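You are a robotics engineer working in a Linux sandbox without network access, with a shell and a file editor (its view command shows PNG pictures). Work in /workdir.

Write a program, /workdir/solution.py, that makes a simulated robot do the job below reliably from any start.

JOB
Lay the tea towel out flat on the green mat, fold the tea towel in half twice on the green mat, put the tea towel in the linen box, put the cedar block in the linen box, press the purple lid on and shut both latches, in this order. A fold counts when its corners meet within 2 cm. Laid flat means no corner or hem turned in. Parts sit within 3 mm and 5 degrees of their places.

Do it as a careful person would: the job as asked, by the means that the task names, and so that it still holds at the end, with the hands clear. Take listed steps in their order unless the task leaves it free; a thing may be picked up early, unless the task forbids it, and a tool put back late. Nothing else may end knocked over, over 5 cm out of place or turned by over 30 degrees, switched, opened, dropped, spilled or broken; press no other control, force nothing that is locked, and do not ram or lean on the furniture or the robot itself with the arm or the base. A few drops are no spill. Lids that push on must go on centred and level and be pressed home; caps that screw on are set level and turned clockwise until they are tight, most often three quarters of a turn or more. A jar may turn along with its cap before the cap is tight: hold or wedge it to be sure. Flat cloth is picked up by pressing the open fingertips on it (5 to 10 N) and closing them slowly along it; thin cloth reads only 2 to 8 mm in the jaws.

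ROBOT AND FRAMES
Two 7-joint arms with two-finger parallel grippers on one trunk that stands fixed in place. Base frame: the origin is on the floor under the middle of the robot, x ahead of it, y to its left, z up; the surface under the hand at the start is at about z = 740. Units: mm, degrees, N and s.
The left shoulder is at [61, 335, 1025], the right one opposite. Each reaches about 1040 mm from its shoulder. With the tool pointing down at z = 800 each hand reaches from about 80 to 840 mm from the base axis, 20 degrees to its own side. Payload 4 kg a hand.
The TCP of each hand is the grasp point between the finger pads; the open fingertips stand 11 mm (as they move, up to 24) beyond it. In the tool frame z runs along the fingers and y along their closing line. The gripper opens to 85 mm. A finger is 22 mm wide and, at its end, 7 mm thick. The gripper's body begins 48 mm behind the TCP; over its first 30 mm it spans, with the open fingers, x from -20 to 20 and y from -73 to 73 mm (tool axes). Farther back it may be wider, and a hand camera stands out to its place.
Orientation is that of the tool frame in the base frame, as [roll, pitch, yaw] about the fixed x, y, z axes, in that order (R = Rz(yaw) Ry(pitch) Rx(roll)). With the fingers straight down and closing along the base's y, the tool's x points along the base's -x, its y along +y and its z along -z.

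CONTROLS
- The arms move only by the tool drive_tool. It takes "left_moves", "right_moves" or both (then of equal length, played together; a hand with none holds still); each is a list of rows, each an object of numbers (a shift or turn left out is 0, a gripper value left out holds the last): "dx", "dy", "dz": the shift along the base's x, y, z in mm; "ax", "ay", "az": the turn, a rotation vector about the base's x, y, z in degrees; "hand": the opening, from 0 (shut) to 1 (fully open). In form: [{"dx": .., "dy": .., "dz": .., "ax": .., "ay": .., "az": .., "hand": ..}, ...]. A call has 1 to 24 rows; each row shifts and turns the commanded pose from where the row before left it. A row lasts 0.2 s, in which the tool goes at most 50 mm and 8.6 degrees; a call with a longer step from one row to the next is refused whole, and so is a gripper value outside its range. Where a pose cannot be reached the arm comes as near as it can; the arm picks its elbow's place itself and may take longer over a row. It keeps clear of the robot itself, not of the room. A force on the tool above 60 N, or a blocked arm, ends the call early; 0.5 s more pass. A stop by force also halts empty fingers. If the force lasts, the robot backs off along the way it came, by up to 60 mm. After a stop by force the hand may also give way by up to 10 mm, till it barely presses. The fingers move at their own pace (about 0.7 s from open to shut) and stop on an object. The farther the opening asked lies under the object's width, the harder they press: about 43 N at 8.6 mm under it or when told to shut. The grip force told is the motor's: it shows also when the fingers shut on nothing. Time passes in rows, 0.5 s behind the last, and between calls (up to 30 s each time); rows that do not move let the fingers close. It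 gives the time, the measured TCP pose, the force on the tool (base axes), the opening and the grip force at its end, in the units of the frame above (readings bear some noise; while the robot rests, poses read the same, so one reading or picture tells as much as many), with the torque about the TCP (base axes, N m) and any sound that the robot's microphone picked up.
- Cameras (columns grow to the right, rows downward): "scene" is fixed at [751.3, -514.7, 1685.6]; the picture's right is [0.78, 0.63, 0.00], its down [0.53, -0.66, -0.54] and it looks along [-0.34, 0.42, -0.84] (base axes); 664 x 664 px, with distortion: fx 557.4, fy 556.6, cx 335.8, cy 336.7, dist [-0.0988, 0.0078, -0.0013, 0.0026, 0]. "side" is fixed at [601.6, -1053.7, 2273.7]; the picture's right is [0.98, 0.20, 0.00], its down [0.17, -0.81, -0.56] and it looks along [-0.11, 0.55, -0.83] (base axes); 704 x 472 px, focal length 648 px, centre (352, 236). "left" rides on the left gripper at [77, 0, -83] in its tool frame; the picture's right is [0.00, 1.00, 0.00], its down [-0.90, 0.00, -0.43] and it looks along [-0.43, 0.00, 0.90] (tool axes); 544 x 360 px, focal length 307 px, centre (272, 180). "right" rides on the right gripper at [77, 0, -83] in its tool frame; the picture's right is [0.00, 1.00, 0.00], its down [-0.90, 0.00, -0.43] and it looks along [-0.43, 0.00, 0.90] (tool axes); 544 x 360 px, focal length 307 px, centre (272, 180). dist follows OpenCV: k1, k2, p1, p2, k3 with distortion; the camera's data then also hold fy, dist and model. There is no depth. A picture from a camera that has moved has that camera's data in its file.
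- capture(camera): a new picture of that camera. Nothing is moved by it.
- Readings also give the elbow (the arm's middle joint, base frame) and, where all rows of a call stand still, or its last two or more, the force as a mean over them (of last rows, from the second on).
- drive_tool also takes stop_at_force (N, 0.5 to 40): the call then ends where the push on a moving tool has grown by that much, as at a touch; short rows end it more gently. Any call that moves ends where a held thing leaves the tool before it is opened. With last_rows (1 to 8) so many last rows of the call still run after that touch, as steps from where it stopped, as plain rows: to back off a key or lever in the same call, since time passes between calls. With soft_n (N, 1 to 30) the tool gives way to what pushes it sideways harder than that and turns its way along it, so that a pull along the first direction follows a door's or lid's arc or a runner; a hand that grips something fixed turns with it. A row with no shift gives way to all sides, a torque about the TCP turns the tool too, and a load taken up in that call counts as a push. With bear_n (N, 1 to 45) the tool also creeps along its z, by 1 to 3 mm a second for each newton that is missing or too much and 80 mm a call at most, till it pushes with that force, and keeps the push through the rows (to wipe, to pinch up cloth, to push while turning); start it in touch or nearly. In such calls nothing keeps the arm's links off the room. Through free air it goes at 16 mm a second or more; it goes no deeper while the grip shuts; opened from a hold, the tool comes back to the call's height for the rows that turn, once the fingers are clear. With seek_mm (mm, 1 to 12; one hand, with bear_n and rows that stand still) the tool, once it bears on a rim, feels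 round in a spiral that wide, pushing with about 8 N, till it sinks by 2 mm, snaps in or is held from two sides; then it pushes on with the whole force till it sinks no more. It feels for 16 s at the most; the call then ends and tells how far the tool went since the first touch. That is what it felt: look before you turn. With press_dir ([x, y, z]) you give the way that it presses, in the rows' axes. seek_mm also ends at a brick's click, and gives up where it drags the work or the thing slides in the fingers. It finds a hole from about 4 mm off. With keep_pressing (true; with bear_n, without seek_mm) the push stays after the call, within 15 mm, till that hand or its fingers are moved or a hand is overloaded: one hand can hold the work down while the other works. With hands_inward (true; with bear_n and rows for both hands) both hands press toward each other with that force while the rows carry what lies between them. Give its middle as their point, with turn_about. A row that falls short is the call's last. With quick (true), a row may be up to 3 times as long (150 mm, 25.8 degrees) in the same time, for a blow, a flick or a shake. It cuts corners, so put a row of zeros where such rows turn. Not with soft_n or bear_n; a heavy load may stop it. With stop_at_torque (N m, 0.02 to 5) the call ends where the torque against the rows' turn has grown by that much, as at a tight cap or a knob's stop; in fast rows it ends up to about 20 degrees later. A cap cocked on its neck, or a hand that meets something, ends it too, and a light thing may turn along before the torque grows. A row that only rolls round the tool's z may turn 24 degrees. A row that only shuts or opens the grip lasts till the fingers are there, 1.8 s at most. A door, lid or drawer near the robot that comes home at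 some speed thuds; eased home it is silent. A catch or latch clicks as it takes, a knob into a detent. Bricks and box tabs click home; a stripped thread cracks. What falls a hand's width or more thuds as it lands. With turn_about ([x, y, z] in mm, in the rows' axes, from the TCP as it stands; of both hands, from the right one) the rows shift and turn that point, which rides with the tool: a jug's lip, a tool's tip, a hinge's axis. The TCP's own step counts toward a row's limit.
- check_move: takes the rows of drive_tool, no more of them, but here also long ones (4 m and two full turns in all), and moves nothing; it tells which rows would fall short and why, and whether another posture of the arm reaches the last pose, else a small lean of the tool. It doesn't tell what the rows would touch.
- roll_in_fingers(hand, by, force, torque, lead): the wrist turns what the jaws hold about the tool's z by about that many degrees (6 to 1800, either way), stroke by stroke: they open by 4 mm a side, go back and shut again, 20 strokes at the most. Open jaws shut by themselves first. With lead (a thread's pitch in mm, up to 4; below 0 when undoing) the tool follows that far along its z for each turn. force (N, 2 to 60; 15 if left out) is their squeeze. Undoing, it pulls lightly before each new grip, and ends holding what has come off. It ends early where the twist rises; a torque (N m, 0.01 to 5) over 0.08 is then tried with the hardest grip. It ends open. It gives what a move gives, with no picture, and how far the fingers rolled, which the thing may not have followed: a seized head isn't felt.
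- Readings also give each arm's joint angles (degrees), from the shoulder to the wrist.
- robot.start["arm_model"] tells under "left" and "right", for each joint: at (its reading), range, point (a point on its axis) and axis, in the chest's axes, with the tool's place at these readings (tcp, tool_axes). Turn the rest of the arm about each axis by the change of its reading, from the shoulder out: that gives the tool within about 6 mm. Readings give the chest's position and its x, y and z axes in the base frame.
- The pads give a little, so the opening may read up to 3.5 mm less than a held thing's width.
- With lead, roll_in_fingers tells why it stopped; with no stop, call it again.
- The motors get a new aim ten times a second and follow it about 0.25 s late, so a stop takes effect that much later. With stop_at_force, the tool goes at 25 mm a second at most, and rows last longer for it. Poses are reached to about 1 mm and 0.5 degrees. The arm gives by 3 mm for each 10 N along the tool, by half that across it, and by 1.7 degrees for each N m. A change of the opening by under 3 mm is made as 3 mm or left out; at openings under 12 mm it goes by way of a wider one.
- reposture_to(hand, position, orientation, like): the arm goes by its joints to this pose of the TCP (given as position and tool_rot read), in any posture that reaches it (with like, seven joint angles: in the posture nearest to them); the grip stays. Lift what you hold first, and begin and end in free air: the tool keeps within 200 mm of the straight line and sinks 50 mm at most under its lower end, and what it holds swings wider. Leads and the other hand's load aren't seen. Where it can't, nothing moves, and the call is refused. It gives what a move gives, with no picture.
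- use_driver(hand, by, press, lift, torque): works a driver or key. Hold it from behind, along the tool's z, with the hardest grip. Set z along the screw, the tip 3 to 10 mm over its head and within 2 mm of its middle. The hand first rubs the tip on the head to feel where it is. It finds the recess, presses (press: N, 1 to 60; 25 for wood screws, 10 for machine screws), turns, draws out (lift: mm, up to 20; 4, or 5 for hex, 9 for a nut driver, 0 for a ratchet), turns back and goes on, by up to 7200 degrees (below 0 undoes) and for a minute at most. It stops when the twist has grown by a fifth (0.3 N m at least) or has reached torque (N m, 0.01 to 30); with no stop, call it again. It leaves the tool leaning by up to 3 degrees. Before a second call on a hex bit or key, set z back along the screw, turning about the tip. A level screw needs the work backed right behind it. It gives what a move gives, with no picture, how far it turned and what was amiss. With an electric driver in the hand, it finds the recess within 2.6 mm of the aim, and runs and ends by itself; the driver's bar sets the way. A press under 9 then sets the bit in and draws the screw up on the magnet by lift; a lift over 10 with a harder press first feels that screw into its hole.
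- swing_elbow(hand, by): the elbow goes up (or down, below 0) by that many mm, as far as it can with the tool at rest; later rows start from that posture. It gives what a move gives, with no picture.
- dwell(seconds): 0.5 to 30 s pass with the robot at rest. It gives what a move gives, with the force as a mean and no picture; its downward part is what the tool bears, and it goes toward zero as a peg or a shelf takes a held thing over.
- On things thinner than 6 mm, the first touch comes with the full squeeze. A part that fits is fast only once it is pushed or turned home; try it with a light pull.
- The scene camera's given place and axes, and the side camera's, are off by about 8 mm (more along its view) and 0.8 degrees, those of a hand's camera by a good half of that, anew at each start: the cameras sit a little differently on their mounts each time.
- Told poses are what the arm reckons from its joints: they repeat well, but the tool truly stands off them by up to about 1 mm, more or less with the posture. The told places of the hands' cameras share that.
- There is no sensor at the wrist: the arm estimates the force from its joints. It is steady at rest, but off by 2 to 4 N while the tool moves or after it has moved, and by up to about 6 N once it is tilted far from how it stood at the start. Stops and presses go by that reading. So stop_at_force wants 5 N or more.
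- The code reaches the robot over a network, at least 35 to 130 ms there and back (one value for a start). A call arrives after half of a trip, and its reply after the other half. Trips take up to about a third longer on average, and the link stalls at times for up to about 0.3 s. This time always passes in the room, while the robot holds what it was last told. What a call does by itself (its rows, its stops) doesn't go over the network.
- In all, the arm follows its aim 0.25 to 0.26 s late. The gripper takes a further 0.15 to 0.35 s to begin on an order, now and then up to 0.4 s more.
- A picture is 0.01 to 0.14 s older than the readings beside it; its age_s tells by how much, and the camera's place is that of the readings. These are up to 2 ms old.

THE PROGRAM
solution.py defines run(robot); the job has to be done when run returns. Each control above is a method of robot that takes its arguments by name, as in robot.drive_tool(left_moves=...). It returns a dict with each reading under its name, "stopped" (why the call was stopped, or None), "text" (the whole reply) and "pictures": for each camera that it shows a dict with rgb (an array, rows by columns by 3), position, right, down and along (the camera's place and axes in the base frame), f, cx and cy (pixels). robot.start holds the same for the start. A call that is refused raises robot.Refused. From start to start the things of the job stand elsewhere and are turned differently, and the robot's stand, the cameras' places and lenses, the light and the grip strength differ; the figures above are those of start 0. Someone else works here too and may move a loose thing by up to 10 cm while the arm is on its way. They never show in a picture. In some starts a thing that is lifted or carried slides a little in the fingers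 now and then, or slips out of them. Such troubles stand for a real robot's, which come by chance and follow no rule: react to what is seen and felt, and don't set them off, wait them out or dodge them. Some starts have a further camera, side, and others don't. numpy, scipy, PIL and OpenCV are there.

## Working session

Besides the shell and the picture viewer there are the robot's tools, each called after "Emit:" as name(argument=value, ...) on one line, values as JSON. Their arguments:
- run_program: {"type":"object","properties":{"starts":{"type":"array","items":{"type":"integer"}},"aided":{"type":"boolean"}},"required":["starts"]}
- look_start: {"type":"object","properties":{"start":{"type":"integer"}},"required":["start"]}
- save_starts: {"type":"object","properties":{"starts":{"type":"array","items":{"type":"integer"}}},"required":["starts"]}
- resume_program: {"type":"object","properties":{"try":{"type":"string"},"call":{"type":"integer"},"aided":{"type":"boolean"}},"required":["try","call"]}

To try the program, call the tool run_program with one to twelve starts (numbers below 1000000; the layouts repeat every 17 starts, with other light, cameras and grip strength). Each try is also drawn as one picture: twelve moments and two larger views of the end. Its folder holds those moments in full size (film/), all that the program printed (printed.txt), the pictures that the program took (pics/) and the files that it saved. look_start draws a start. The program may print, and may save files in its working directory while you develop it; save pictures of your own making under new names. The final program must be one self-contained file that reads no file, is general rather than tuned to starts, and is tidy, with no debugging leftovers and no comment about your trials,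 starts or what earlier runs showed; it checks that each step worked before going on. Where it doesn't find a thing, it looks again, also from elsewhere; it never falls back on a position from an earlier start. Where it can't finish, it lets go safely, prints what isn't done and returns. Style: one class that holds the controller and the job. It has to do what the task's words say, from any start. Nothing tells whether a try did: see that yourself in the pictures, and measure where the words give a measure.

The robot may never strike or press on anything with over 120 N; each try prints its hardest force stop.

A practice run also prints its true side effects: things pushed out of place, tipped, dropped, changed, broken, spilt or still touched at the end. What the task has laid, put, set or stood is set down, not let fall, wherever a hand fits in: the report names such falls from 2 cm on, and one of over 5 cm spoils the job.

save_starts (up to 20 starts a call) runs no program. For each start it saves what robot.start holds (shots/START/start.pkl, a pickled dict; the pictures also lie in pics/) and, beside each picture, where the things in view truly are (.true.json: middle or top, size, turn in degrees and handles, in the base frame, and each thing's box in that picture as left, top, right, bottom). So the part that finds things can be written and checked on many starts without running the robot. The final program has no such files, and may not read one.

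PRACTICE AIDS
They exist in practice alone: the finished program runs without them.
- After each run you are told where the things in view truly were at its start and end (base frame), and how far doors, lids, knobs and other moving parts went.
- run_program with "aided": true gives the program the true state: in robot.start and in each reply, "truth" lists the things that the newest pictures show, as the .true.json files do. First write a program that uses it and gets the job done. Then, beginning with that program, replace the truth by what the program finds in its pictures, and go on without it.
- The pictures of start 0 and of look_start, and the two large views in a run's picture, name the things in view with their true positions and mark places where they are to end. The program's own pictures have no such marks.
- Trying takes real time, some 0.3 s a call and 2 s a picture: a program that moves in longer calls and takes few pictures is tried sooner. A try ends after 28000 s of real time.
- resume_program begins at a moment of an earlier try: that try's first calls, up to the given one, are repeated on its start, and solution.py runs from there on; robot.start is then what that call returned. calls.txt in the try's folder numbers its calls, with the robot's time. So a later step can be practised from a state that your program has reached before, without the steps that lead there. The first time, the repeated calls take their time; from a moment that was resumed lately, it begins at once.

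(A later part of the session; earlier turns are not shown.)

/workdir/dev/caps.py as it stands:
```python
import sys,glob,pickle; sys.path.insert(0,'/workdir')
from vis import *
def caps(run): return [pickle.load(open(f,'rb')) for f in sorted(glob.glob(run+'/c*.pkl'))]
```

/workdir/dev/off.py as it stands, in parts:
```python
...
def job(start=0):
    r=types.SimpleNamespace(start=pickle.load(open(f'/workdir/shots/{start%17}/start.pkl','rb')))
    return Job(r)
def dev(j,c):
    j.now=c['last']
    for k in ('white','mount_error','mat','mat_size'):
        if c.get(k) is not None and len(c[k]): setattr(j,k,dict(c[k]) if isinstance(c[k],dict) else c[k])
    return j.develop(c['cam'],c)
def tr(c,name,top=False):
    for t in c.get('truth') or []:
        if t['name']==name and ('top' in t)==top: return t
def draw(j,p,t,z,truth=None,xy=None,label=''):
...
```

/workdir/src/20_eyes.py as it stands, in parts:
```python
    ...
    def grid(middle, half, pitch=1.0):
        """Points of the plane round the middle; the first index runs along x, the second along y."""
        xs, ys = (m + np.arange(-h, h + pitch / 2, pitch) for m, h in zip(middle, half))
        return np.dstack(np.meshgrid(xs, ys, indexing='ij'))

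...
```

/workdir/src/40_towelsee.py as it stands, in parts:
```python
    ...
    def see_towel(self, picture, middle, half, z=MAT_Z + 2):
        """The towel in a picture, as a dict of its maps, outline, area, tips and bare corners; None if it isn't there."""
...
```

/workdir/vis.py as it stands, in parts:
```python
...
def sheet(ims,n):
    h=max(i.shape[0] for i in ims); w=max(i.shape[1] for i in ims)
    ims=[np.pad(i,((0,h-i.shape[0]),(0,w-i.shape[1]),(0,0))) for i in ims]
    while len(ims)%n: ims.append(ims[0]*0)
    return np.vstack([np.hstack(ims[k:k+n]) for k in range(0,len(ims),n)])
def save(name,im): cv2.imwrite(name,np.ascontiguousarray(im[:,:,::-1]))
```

Emit:
run_program(starts=[17,18,20,23,28,30], aided=true)

```text
start 17: the program ran to its end; ended at 147 s after 77 calls; force stops 0; side effects: none; picture: runs/037_start17/film.png
truly, at the start (base frame, mm): tea towel middle [700.0, -63.0, 762.0], its own corners [[757.0, 39.0, 742.0], [650.0, -60.0, 741.0], [682.0, -189.0, 742.0], [801.0, -45.0, 741.0]], 24% lying open; green mat top [390.0, -20.0, 743.0], turned -90.0 degrees; linen box top [425.0, -368.0, 744.0], turned -180.0 degrees; cedar block middle [664.0, 218.0, 749.0], turned -156.0 degrees; linen box lid middle [390.0, 338.0, 749.0], turned -180.0 degrees; linen box middle [425.0, -368.0, 775.0], turned -180.0 degrees; linen box left latch middle [589.0, -368.0, 784.0], turned to 118.0 degrees (shut 0.0, open 120.0); tennis ball middle [656.0, -239.0, 778.0], turned 125.0 degrees; ball dish middle [656.0, -239.0, 755.0], turned -55.0 degrees; linen box right latch middle [262.0, -368.0, 784.0], turned to 118.0 degrees (shut 0.0, open 120.0)
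truly, at the end (base frame, mm): tea towel middle [380.0, -19.0, 746.0], its own corners [[239.0, 143.0, 748.0], [264.0, -215.0, 756.0], [513.0, -213.0, 744.0], [482.0, 162.0, 744.0]], 91% lying open; green mat top [390.0, -20.0, 743.0], turned -90.0 degrees; linen box top [425.0, -368.0, 744.0], turned -180.0 degrees; cedar block middle [664.0, 218.0, 749.0], turned -156.0 degrees; linen box lid middle [390.0, 338.0, 749.0], turned -180.0 degrees; linen box middle [425.0, -368.0, 775.0], turned -180.0 degrees; linen box right latch middle [262.0, -368.0, 784.0], turned to 118.0 degrees (shut 0.0, open 120.0); linen box left latch middle [589.0, -368.0, 784.0], turned to 118.0 degrees (shut 0.0, open 120.0); yellow t-shirt middle [725.0, -634.0, 776.0], its own corners (two of the hem, then the upper outer ends) [[656.0, -636.0, 745.0], [713.0, -634.0, 745.0], [753.0, -731.0, 745.0], [665.0, -556.0, 750.0]], the middle of its top edge [832.0, -649.0, 746.0], 21% lying open
truly, parts that move: linen box left latch turns from 0 (shut) to 120 (open) degrees: 118 at the start, 118 to 118 on the way, 118 at the end; linen box right latch turns from 0 (shut) to 120 (open) degrees: 118 at the start, 118 to 118 on the way, 118 at the end

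start 18: the program ran to its end; ended at 136 s after 62 calls; force stops 0; side effects: none; picture: runs/037_start18/film.png
truly, at the start (base frame, mm): tea towel middle [680.0, -32.0, 763.0], its own corners [[689.0, 80.0, 742.0], [627.0, -49.0, 741.0], [682.0, -139.0, 741.0], [767.0, 14.0, 742.0]], 20% lying open; green mat top [440.0, 30.0, 743.0], turned -90.0 degrees; linen box top [475.0, -318.0, 744.0], turned 180.0 degrees; cedar block middle [641.0, 254.0, 749.0], turned -107.0 degrees; linen box lid middle [440.0, 388.0, 749.0], turned 180.0 degrees; linen box right latch middle [312.0, -318.0, 784.0], turned to 118.0 degrees (shut 0.0, open 120.0); linen box middle [475.0, -318.0, 775.0], turned 180.0 degrees; linen box left latch middle [638.0, -318.0, 784.0], turned to 118.0 degrees (shut 0.0, open 120.0); tennis ball middle [700.0, -206.0, 778.0], turned 95.0 degrees
truly, at the end (base frame, mm): tea towel middle [431.0, 32.0, 746.0], its own corners [[291.0, 182.0, 762.0], [299.0, -138.0, 744.0], [556.0, -164.0, 744.0], [547.0, 230.0, 744.0]], 90% lying open; green mat top [440.0, 30.0, 743.0], turned -90.0 degrees; linen box top [475.0, -318.0, 744.0], turned 180.0 degrees; cedar block middle [641.0, 254.0, 749.0], turned -107.0 degrees; linen box lid middle [440.0, 388.0, 749.0], turned 180.0 degrees; linen box right latch middle [312.0, -318.0, 784.0], turned to 118.0 degrees (shut 0.0, open 120.0); linen box middle [475.0, -318.0, 775.0], turned 180.0 degrees
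truly, parts that move: linen box right latch turns from 0 (shut) to 120 (open) degrees: 118 at the start, 118 to 118 on the way, 118 at the end; linen box left latch turns from 0 (shut) to 120 (open) degrees: 118 at the start, 118 to 118 on the way, 118 at the end

start 20: the program ran to its end; ended at 137 s after 62 calls; force stops 0; side effects: none; picture: runs/037_start20/film.png
truly, at the start (base frame, mm): tea towel middle [712.0, -70.0, 765.0], its own corners [[715.0, 52.0, 742.0], [656.0, -86.0, 742.0], [730.0, -184.0, 741.0], [749.0, 6.0, 741.0]], 21% lying open; green mat top [390.0, -20.0, 743.0], turned -90.0 degrees; linen box top [425.0, -368.0, 744.0], turned -180.0 degrees; cedar block middle [678.0, 266.0, 749.0], turned -152.0 degrees; linen box lid middle [390.0, 338.0, 749.0], turned -180.0 degrees; linen box middle [425.0, -368.0, 775.0], turned -180.0 degrees; linen box right latch middle [262.0, -368.0, 784.0], turned to 118.0 degrees (shut 0.0, open 120.0); linen box left latch middle [589.0, -368.0, 784.0], turned to 118.0 degrees (shut 0.0, open 120.0); tennis ball middle [688.0, -258.0, 778.0], turned 61.0 degrees; ball dish middle [688.0, -258.0, 755.0], turned -119.0 degrees
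truly, at the end (base frame, mm): tea towel middle [376.0, -16.0, 747.0], its own corners [[240.0, 153.0, 751.0], [246.0, -191.0, 754.0], [510.0, -208.0, 745.0], [480.0, 156.0, 744.0]], 89% lying open; green mat top [390.0, -20.0, 743.0], turned -90.0 degrees; linen box top [425.0, -368.0, 744.0], turned -180.0 degrees; cedar block middle [678.0, 266.0, 749.0], turned -152.0 degrees; linen box lid middle [390.0, 338.0, 749.0], turned -180.0 degrees; linen box middle [425.0, -368.0, 775.0], turned -180.0 degrees; linen box right latch middle [262.0, -368.0, 784.0], turned to 118.0 degrees (shut 0.0, open 120.0); linen box left latch middle [589.0, -368.0, 784.0], turned to 118.0 degrees (shut 0.0, open 120.0); yellow t-shirt middle [725.0, -634.0, 776.0], its own corners (two of the hem, then the upper outer ends) [[656.0, -636.0, 745.0], [713.0, -634.0, 745.0], [753.0, -731.0, 745.0], [665.0, -556.0, 750.0]], the middle of its top edge [832.0, -649.0, 746.0], 21% lying open
truly, parts that move: linen box right latch turns from 0 (shut) to 120 (open) degrees: 118 at the start, 118 to 118 on the way, 118 at the end; linen box left latch turns from 0 (shut) to 120 (open) degrees: 118 at the start, 118 to 118 on the way, 118 at the end

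start 23: the program ran to its end; ended at 123 s after 55 calls; force stops 0; side effects: none; picture: runs/037_start23/film.png
truly, at the start (base frame, mm): tea towel middle [680.0, -46.0, 761.0], its own corners [[730.0, 59.0, 742.0], [624.0, -48.0, 741.0], [655.0, -152.0, 741.0], [780.0, -15.0, 741.0]], 22% lying open; green mat top [390.0, -20.0, 743.0], turned -90.0 degrees; linen box top [425.0, -368.0, 744.0], turned -180.0 degrees; cedar block middle [782.0, 122.0, 749.0], turned 177.0 degrees; linen box lid middle [390.0, 338.0, 749.0], turned -180.0 degrees; linen box middle [425.0, -368.0, 775.0], turned -180.0 degrees; linen box left latch middle [589.0, -368.0, 784.0], turned to 118.0 degrees (shut 0.0, open 120.0); tennis ball middle [650.0, -253.0, 778.0], turned 85.0 degrees; linen box right latch middle [262.0, -368.0, 784.0], turned to 118.0 degrees (shut 0.0, open 120.0); ball dish middle [650.0, -253.0, 755.0], turned -95.0 degrees
truly, at the end (base frame, mm): tea towel middle [507.0, 5.0, 748.0], its own corners [[572.0, 240.0, 741.0], [541.0, -128.0, 744.0], [545.0, -209.0, 745.0], [349.0, 93.0, 753.0]], 57% lying open; green mat top [390.0, -20.0, 743.0], turned -90.0 degrees; linen box top [425.0, -368.0, 744.0], turned -180.0 degrees; cedar block middle [782.0, 122.0, 749.0], turned 177.0 degrees; linen box lid middle [390.0, 338.0, 749.0], turned -180.0 degrees; linen box middle [425.0, -368.0, 775.0], turned -180.0 degrees; linen box right latch middle [262.0, -368.0, 784.0], turned to 118.0 degrees (shut 0.0, open 120.0); linen box left latch middle [589.0, -368.0, 784.0], turned to 118.0 degrees (shut 0.0, open 120.0); yellow t-shirt middle [725.0, -634.0, 776.0], its own corners (two of the hem, then the upper outer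 ends) [[656.0, -636.0, 745.0], [713.0, -634.0, 745.0], [753.0, -731.0, 745.0], [665.0, -556.0, 750.0]], the middle of its top edge [832.0, -649.0, 746.0], 21% lying open
truly, parts that move: linen box left latch turns from 0 (shut) to 120 (open) degrees: 118 at the start, 118 to 118 on the way, 118 at the end; linen box right latch turns from 0 (shut) to 120 (open) degrees: 118 at the start, 118 to 118 on the way, 118 at the end

start 28: the program ran to its end; ended at 150 s after 76 calls; force stops 0; side effects: none; picture: runs/037_start28/film.png
truly, at the start (base frame, mm): tea towel middle [798.0, 42.0, 761.0], its own corners [[824.0, 157.0, 742.0], [753.0, 31.0, 741.0], [829.0, -72.0, 741.0], [903.0, 104.0, 741.0]], 22% lying open; green mat top [490.0, 30.0, 743.0], turned -90.0 degrees; linen box top [525.0, -318.0, 744.0], turned -180.0 degrees; cedar block middle [710.0, 304.0, 749.0], turned -112.0 degrees; linen box lid middle [490.0, 388.0, 749.0], turned -180.0 degrees; pawn middle [495.0, 777.0, 760.0], turned -83.0 degrees; pawn middle [495.0, 833.0, 760.0], turned -97.0 degrees; die middle [552.0, 777.0, 751.0], turned -85.0 degrees; counter tub middle [552.0, 833.0, 757.0], turned -92.0 degrees; linen box right latch middle [362.0, -318.0, 784.0], turned to 118.0 degrees (shut 0.0, open 120.0); dice shaker middle [615.0, 777.0, 760.0], turned -87.0 degrees; linen box middle [525.0, -318.0, 775.0], turned -180.0 degrees; counter tub middle [552.0, 889.0, 757.0], turned -93.0 degrees; card pack middle [612.0, 865.0, 761.0], turned -94.0 degrees; die middle [552.0, 945.0, 751.0], turned -84.0 degrees; sand timer middle [612.0, 945.0, 761.0], turned -86.0 degrees
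truly, at the end (base frame, mm): tea towel middle [479.0, 30.0, 745.0], its own corners [[330.0, 209.0, 744.0], [353.0, -141.0, 744.0], [619.0, -170.0, 744.0], [599.0, 224.0, 744.0]], 94% lying open; green mat top [490.0, 30.0, 743.0], turned -90.0 degrees; linen box top [525.0, -318.0, 744.0], turned -180.0 degrees; cedar block middle [710.0, 304.0, 749.0], turned -112.0 degrees; linen box lid middle [490.0, 388.0, 749.0], turned -180.0 degrees; linen box right latch middle [362.0, -318.0, 784.0], turned to 118.0 degrees (shut 0.0, open 120.0); linen box middle [525.0, -318.0, 775.0], turned -180.0 degrees
truly, parts that move: linen box right latch turns from 0 (shut) to 120 (open) degrees: 118 at the start, 118 to 118 on the way, 118 at the end; linen box left latch turns from 0 (shut) to 120 (open) degrees: 118 at the start, 118 to 118 on the way, 118 at the end

start 30: the program ran to its end; ended at 151 s after 64 calls; force stops 0; side effects: none; picture: runs/037_start30/film.png
truly, at the start (base frame, mm): tea towel middle [646.0, -45.0, 760.0], its own corners [[657.0, 72.0, 742.0], [591.0, -55.0, 741.0], [674.0, -171.0, 741.0], [701.0, 29.0, 741.0]], 25% lying open; green mat top [390.0, -20.0, 743.0], turned -90.0 degrees; linen box top [425.0, -368.0, 744.0], turned -180.0 degrees; cedar block middle [726.0, 128.0, 749.0], turned -56.0 degrees; linen box lid middle [390.0, 338.0, 749.0], turned -180.0 degrees; pawn middle [395.0, 727.0, 760.0], turned -83.0 degrees; die middle [452.0, 727.0, 751.0], turned -85.0 degrees; dice shaker middle [515.0, 727.0, 760.0], turned -87.0 degrees; counter tub middle [452.0, 783.0, 757.0], turned -92.0 degrees; pawn middle [395.0, 783.0, 760.0], turned -97.0 degrees; linen box middle [425.0,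 -368.0, 775.0], turned -180.0 degrees; card pack middle [512.0, 815.0, 761.0], turned -94.0 degrees; linen box left latch middle [589.0, -368.0, 784.0], turned to 118.0 degrees (shut 0.0, open 120.0); counter tub middle [452.0, 839.0, 757.0], turned -93.0 degrees; linen box right latch middle [262.0, -368.0, 784.0], turned to 118.0 degrees (shut 0.0, open 120.0); wooden insert middle [635.0, 795.0, 759.0], turned -91.0 degrees
truly, at the end (base frame, mm): tea towel middle [388.0, -26.0, 745.0], its own corners [[243.0, 147.0, 749.0], [252.0, -192.0, 744.0], [519.0, -229.0, 744.0], [495.0, 148.0, 744.0]], 91% lying open; green mat top [390.0, -20.0, 743.0], turned -90.0 degrees; linen box top [425.0, -368.0, 744.0], turned -180.0 degrees; cedar block middle [726.0, 128.0, 749.0], turned -56.0 degrees; linen box lid middle [390.0, 338.0, 749.0], turned -180.0 degrees; linen box middle [425.0, -368.0, 775.0], turned -180.0 degrees; linen box right latch middle [262.0, -368.0, 784.0], turned to 118.0 degrees (shut 0.0, open 120.0); linen box left latch middle [589.0, -368.0, 784.0], turned to 118.0 degrees (shut 0.0, open 120.0); yellow t-shirt middle [725.0, -634.0, 776.0], its own corners (two of the hem, then the upper outer ends) [[656.0, -636.0, 745.0], [713.0, -634.0, 745.0], [753.0, -731.0, 745.0], [665.0, -556.0, 750.0]], the middle of its top edge [832.0, -649.0, 746.0], 21% lying open
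truly, parts that move: linen box left latch turns from 0 (shut) to 120 (open) degrees: 118 at the start, 118 to 118 on the way, 118 at the end; linen box right latch turns from 0 (shut) to 120 (open) degrees: 118 at the start, 118 to 118 on the way, 118 at the end
```

```bash
cd /workdir; python3 dev/sh.py 037 look_beside,look_at_mat,diagonal,edge 300 5; grep -h "NOTE\|SHORT\|ends\|area\|taut\|unwind\|put down\|Trace" runs/037*/log.txt | cut -c1-190 | head -70
```

```text
[15s 26r] unwind left [-118.4, -43.7, -124.2, 64.0, -28.6, 63.3, -15.0] [31.95605900957824, 25, 0, 100, 0, 70, np.float64(-31.95605900957824)]
[18s 31r] unwind right [-161.9, -29.3, -87.2, 102.7, -39.2, 71.0, 63.1] [-40.2970078214953, 25, 0, 100, 0, 70, np.float64(20.2970078214953)]
[31s 50r] unwind left [-155.6, -58.8, -142.7, 29.9, -45.2, 96.6, 89.8] [24.603210247977923, 25, 0, 100, 0, 70, np.float64(73.39678975202207)]
[36s 59r] unwind left [-151.6, -58.8, -138.4, 30.2, -42.9, 95.8, 81.1] [24.95845509125252, 25, 0, 100, 0, 70, np.float64(66.04154490874748)]
[65s 166r] unwind right [-53.5, -26.1, -91.0, 120.8, -15.3, 39.3, -31.9] [44.81069748331019, 25, 0, 100, 0, 70, np.float64(-44.81069748331021)]
[97s 307r] taut L [240,219,1057,160,0,0] z=1057.0 F=[-0.4,-2.0,0.1] w=2.3 g=24 R [240,-220,1057,-90,0,0] z=1056.6 F=[-0.9,3.0,0.1] w=2.6 g=24 
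[109s 358r] ends [294.9, -73.7, 743.0] [([345.0, -62.0], True), ([355.0, -66.0], False)]
[130s 447r] taut L [539,133,1088,195,0,0] z=1087.8 F=[-2.0,-2.3,0.9] w=2.3 g=23 R [539,-170,1088,-180,0,0] z=1088.1 F=[0.1,2.7,0.6] w=2.3 g=24 in row 4 (left hand): the force 
[147s 522r] area 91.0 5 None
[56s 155r] unwind right [-130.3, -37.4, -149.6, 71.5, -18.8, 75.7, 94.4] [36.297906289514465, 25, 0, 100, 0, 70, np.float64(77.8563304907342)]
[87s 267r] taut L [292,272,1057,145,0,0] z=1057.3 F=[-0.1,-2.7,2.1] w=2.8 g=29 R [291,-168,1058,-90,0,0] z=1057.7 F=[1.6,2.2,-0.6] w=2.0 g=30 
[97s 317r] ends [346.0, -21.6, 743.0] [([392.0, -10.0], True), ([407.0, -27.0], True), ([395.0, -9.0], False)]
[119s 405r] taut L [593,182,1086,180,0,0] z=1086.4 F=[0.6,-3.3,0.4] w=2.8 g=30 R [590,-120,1088,-180,0,0] z=1087.5 F=[1.0,3.8,-0.1] w=2.4 g=30 in row 4 (right hand): the force
[136s 458r] area 89.9 5 None
[18s 29r] unwind right [-115.1, -46.4, -100.4, 77.5, -49.6, 66.1, 9.6] [23.3258368755194, 25, 0, 100, 0, 70, np.float64(-23.3258368755194)]
[89s 260r] taut L [240,194,1057,145,0,0] z=1057.2 F=[-0.6,-1.0,1.4] w=2.5 g=30 R [240,-194,1057,-90,0,0] z=1057.4 F=[0.2,0.7,1.3] w=2.5 g=31 in row 14 (right hand): the forc
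[100s 314r] ends [294.6, -98.9, 743.0] [([330.0, -89.0], True), ([333.0, -89.0], False)]
[122s 400r] taut L [539,133,1086,180,0,0] z=1086.5 F=[-0.2,-2.5,-1.7] w=2.5 g=31 R [540,-173,1088,-180,0,0] z=1087.8 F=[-1.5,5.3,-1.0] w=2.2 g=31 in row 5 (right hand): the force
[137s 459r] area 88.3 5 None
[15s 25r] unwind left [-111.7, -47.8, -107.9, 67.6, -41.9, 67.5, -7.3] [32.07199765609637, 25, 0, 100, 0, 70, np.float64(-32.07199765609636)]
[65s 163r] unwind right [-124.5, -25.4, -156.5, 89.8, -10.6, 66.7, 33.8] [42.631947268007906, 25, 0, 100, 0, 70, np.float64(20.743708775212326)]
[95s 286r] taut L [241,207,1057,145,0,0] z=1057.1 F=[1.4,-0.8,0.1] w=2.5 g=29 R [241,-204,1057,-90,0,0] z=1056.6 F=[2.1,0.1,1.6] w=2.8 g=29 in row 19 (right hand): the forc
[106s 340r] ends [295.4, -86.7, 743.0] []
[106s 340r] put down ['left']
[116s 361r] unwind right [78.5, -46.5, 72.4, 105.5, 53.4, 83.4, -32.1] [-40.30347235663209, 25, 0, 100, 0, 70, np.float64(20.303472356632085)]
[123s 373r] area 46.0 3 None
[1s 2r] unwind left [-45.9, 24.1, -0.5, 82.4, 0.1, 73.5, -134.9] [-15.647809694351464, 25, 0, 100, 0, 70, np.float64(15.647809694351452)]
[29s 44r] unwind left [-135.1, -53.4, -122.6, 43.0, -39.0, 73.0, -9.7] [24.816610950406183, 25, 0, 100, 0, 70, np.float64(-24.816610950406186)]
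[38s 58r] unwind left [-166.0, -59.8, -144.1, 27.7, -45.5, 90.3, 65.7] [14.496905053755787, 25, 0, 100, 0, 70, np.float64(50.50309494624423)]
[43s 68r] unwind left [-165.9, -59.1, -143.8, 30.1, -47.3, 89.0, 69.2] [14.618585108469865, 25, 0, 100, 0, 70, np.float64(52.38141489153014)]
[96s 281r] taut L [340,266,1057,160,0,0] z=1057.0 F=[0.8,-1.1,0.5] w=2.0 g=43 R [339,-165,1057,-90,0,0] z=1056.9 F=[-0.4,2.7,0.6] w=2.3 g=44 in row 17 (left hand): the force
[107s 330r] ends [394.3, -27.0, 743.0] [([440.0, -8.0], True), ([473.0, -41.0], True), ([443.0, -9.0], False)]
[126s 401r] taut L [639,179,1088,195,0,0] z=1087.6 F=[0.7,0.6,0.8] w=2.0 g=44 R [639,-120,1087,-180,2,1] z=1087.0 F=[-1.8,2.7,1.5] w=2.3 g=43 in row 3 (right hand): the force
[143s 456r] unwind left [-59.8, -35.7, -75.9, 96.5, -28.0, 68.2, -15.9] [45.01143289537089, 25, 0, 100, 0, 70, np.float64(-45.01143289537089)]
[150s 472r] area 91.3 5 None
[1s 2r] unwind left [-26.6, 23.4, 18.7, 78.6, -7.4, 79.3, -134.8] [-15.553450520123896, 25, 0, 100, 0, 70, np.float64(15.553450520123903)]
[62s 146r] unwind right [-54.6, -38.8, -80.1, 120.4, -35.1, 47.4, -10.9] [44.65735296744285, 25, 0, 100, 0, 70, np.float64(-44.65735296744285)]
[95s 284r] taut L [240,219,1057,145,0,0] z=1057.4 F=[-0.6,-2.8,-0.1] w=2.4 g=31 R [240,-219,1057,-90,0,0] z=1056.6 F=[1.3,0.9,0.1] w=2.4 g=31 in row 20 (left hand): the force
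[107s 336r] ends [295.4, -74.2, 743.0] [([372.0, -78.0], True), ([391.0, -95.0], True), ([375.0, -77.0], False)]
[135s 440r] taut L [539,130,1087,181,0,0] z=1087.1 F=[-0.1,1.2,0.5] w=2.4 g=31 R [542,-167,1087,-180,0,0] z=1087.3 F=[1.1,0.4,0.1] w=2.4 g=31 in row 3 (right hand): the force
[150s 502r] area 92.2 5 None
```

View /workdir/v/a.png

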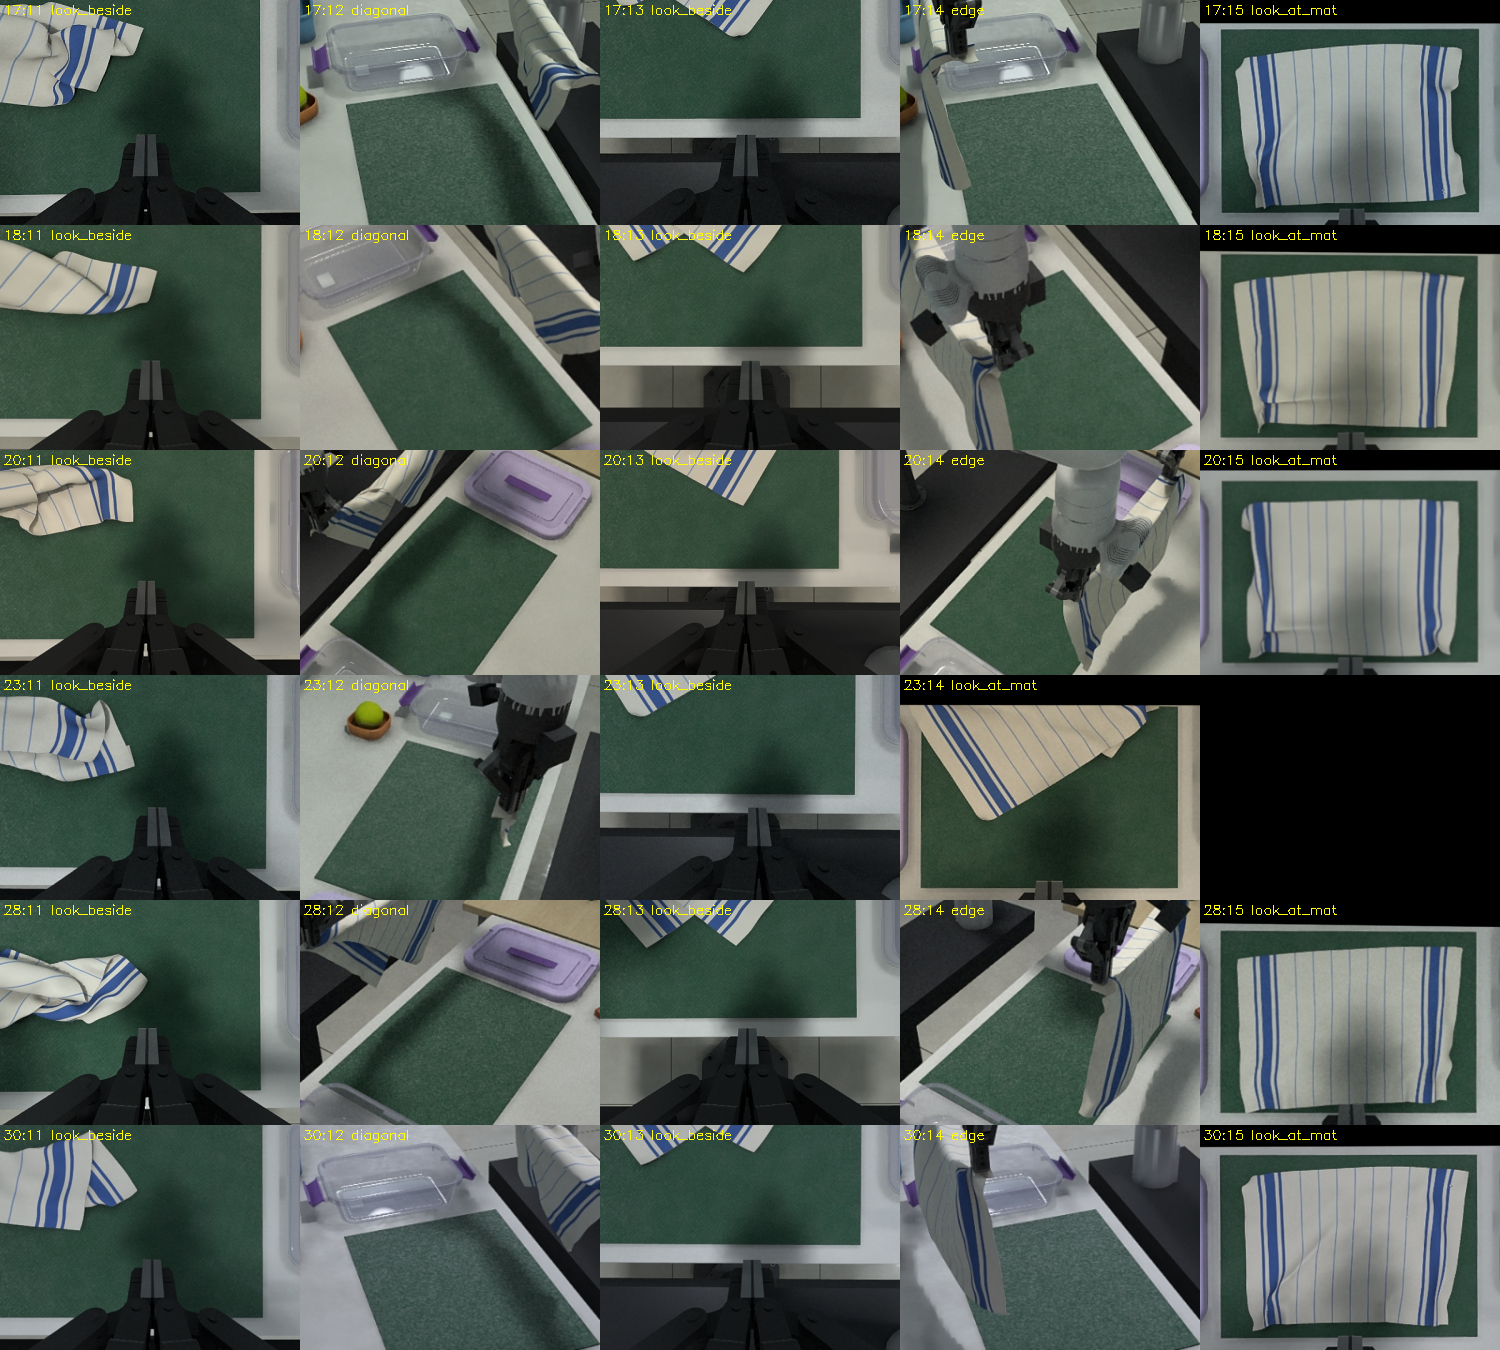

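```bash
cd /workdir && grep -h "unwound" runs/037_start{17,28}/log.txt | cut -c1-100; cat > dev/t_mat.py <<'EOF'
import sys,time; sys.path.insert(0,'/workdir/dev')
from off import *
ims=[]; run=sys.argv[1]; which=sys.argv[2]; n=int(sys.argv[3]) if len(sys.argv)>3 else 3
for r in sorted(glob.glob(f'runs/{run}*'),key=lambda r:int(r.split('start')[1])):
    s=int(r.split('start')[1]); j=job(s); j.say=lambda *a:None
    cs=[(i+1,c) for i,c in enumerate(caps(r)) if c['tag']=='look_at_mat']
    for i,c in (cs[-1:] if which=='last' else cs):
        p=dev(j,c); T=tr(c,'tea towel'); t=j.see_towel(p,j.mat[:2],(190,255))
        im=draw(j,p,t,745,T,j.grid(j.mat[:2],(190,255)),f"{s}:{i} {T and T['lies_open']} {T and T['top_z']}"); ims.append(np.clip(im*(190/np.percentile(im,90)),0,255).astype(np.uint8))
save('v/a.png',sheet(ims,n))
EOF
python3 dev/t_mat.py 037 last
```

```text
[16s 28r] unwound [-118.2, -43.6, -124.1, 64.3, -28.6, 63.2, -15.0]
[24s 37r] unwound [-53.5, 7.1, -13.2, 103.9, 1.4, 56.3, 19.7]
[32s 52r] unwound [-155.7, -58.9, -142.7, 29.5, -45.2, 96.7, 89.7]
[37s 61r] unwound [-152.7, -59.8, -138.9, 27.0, -43.1, 97.9, 80.4]
[72s 190r] unwound [69.6, 5.6, 7.3, 122.4, 31.6, 44.1, -84.0]
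[10s 10r] unwound [-30.3, 9.5, -15.9, 103.5, 2.6, 67.4, 13.6]
[30s 47r] unwound [-135.1, -53.4, -122.6, 43.0, -39.0, 73.0, -9.7]
[39s 60r] unwound [-164.8, -58.0, -143.6, 32.3, -45.4, 88.7, 68.1]
[44s 71r] unwound [-166.6, -59.9, -144.2, 28.2, -47.5, 90.3, 68.9]
[149s 468r] unwound [54.3, 5.3, -7.4, 97.7, 25.3, 66.5, -69.5]
```

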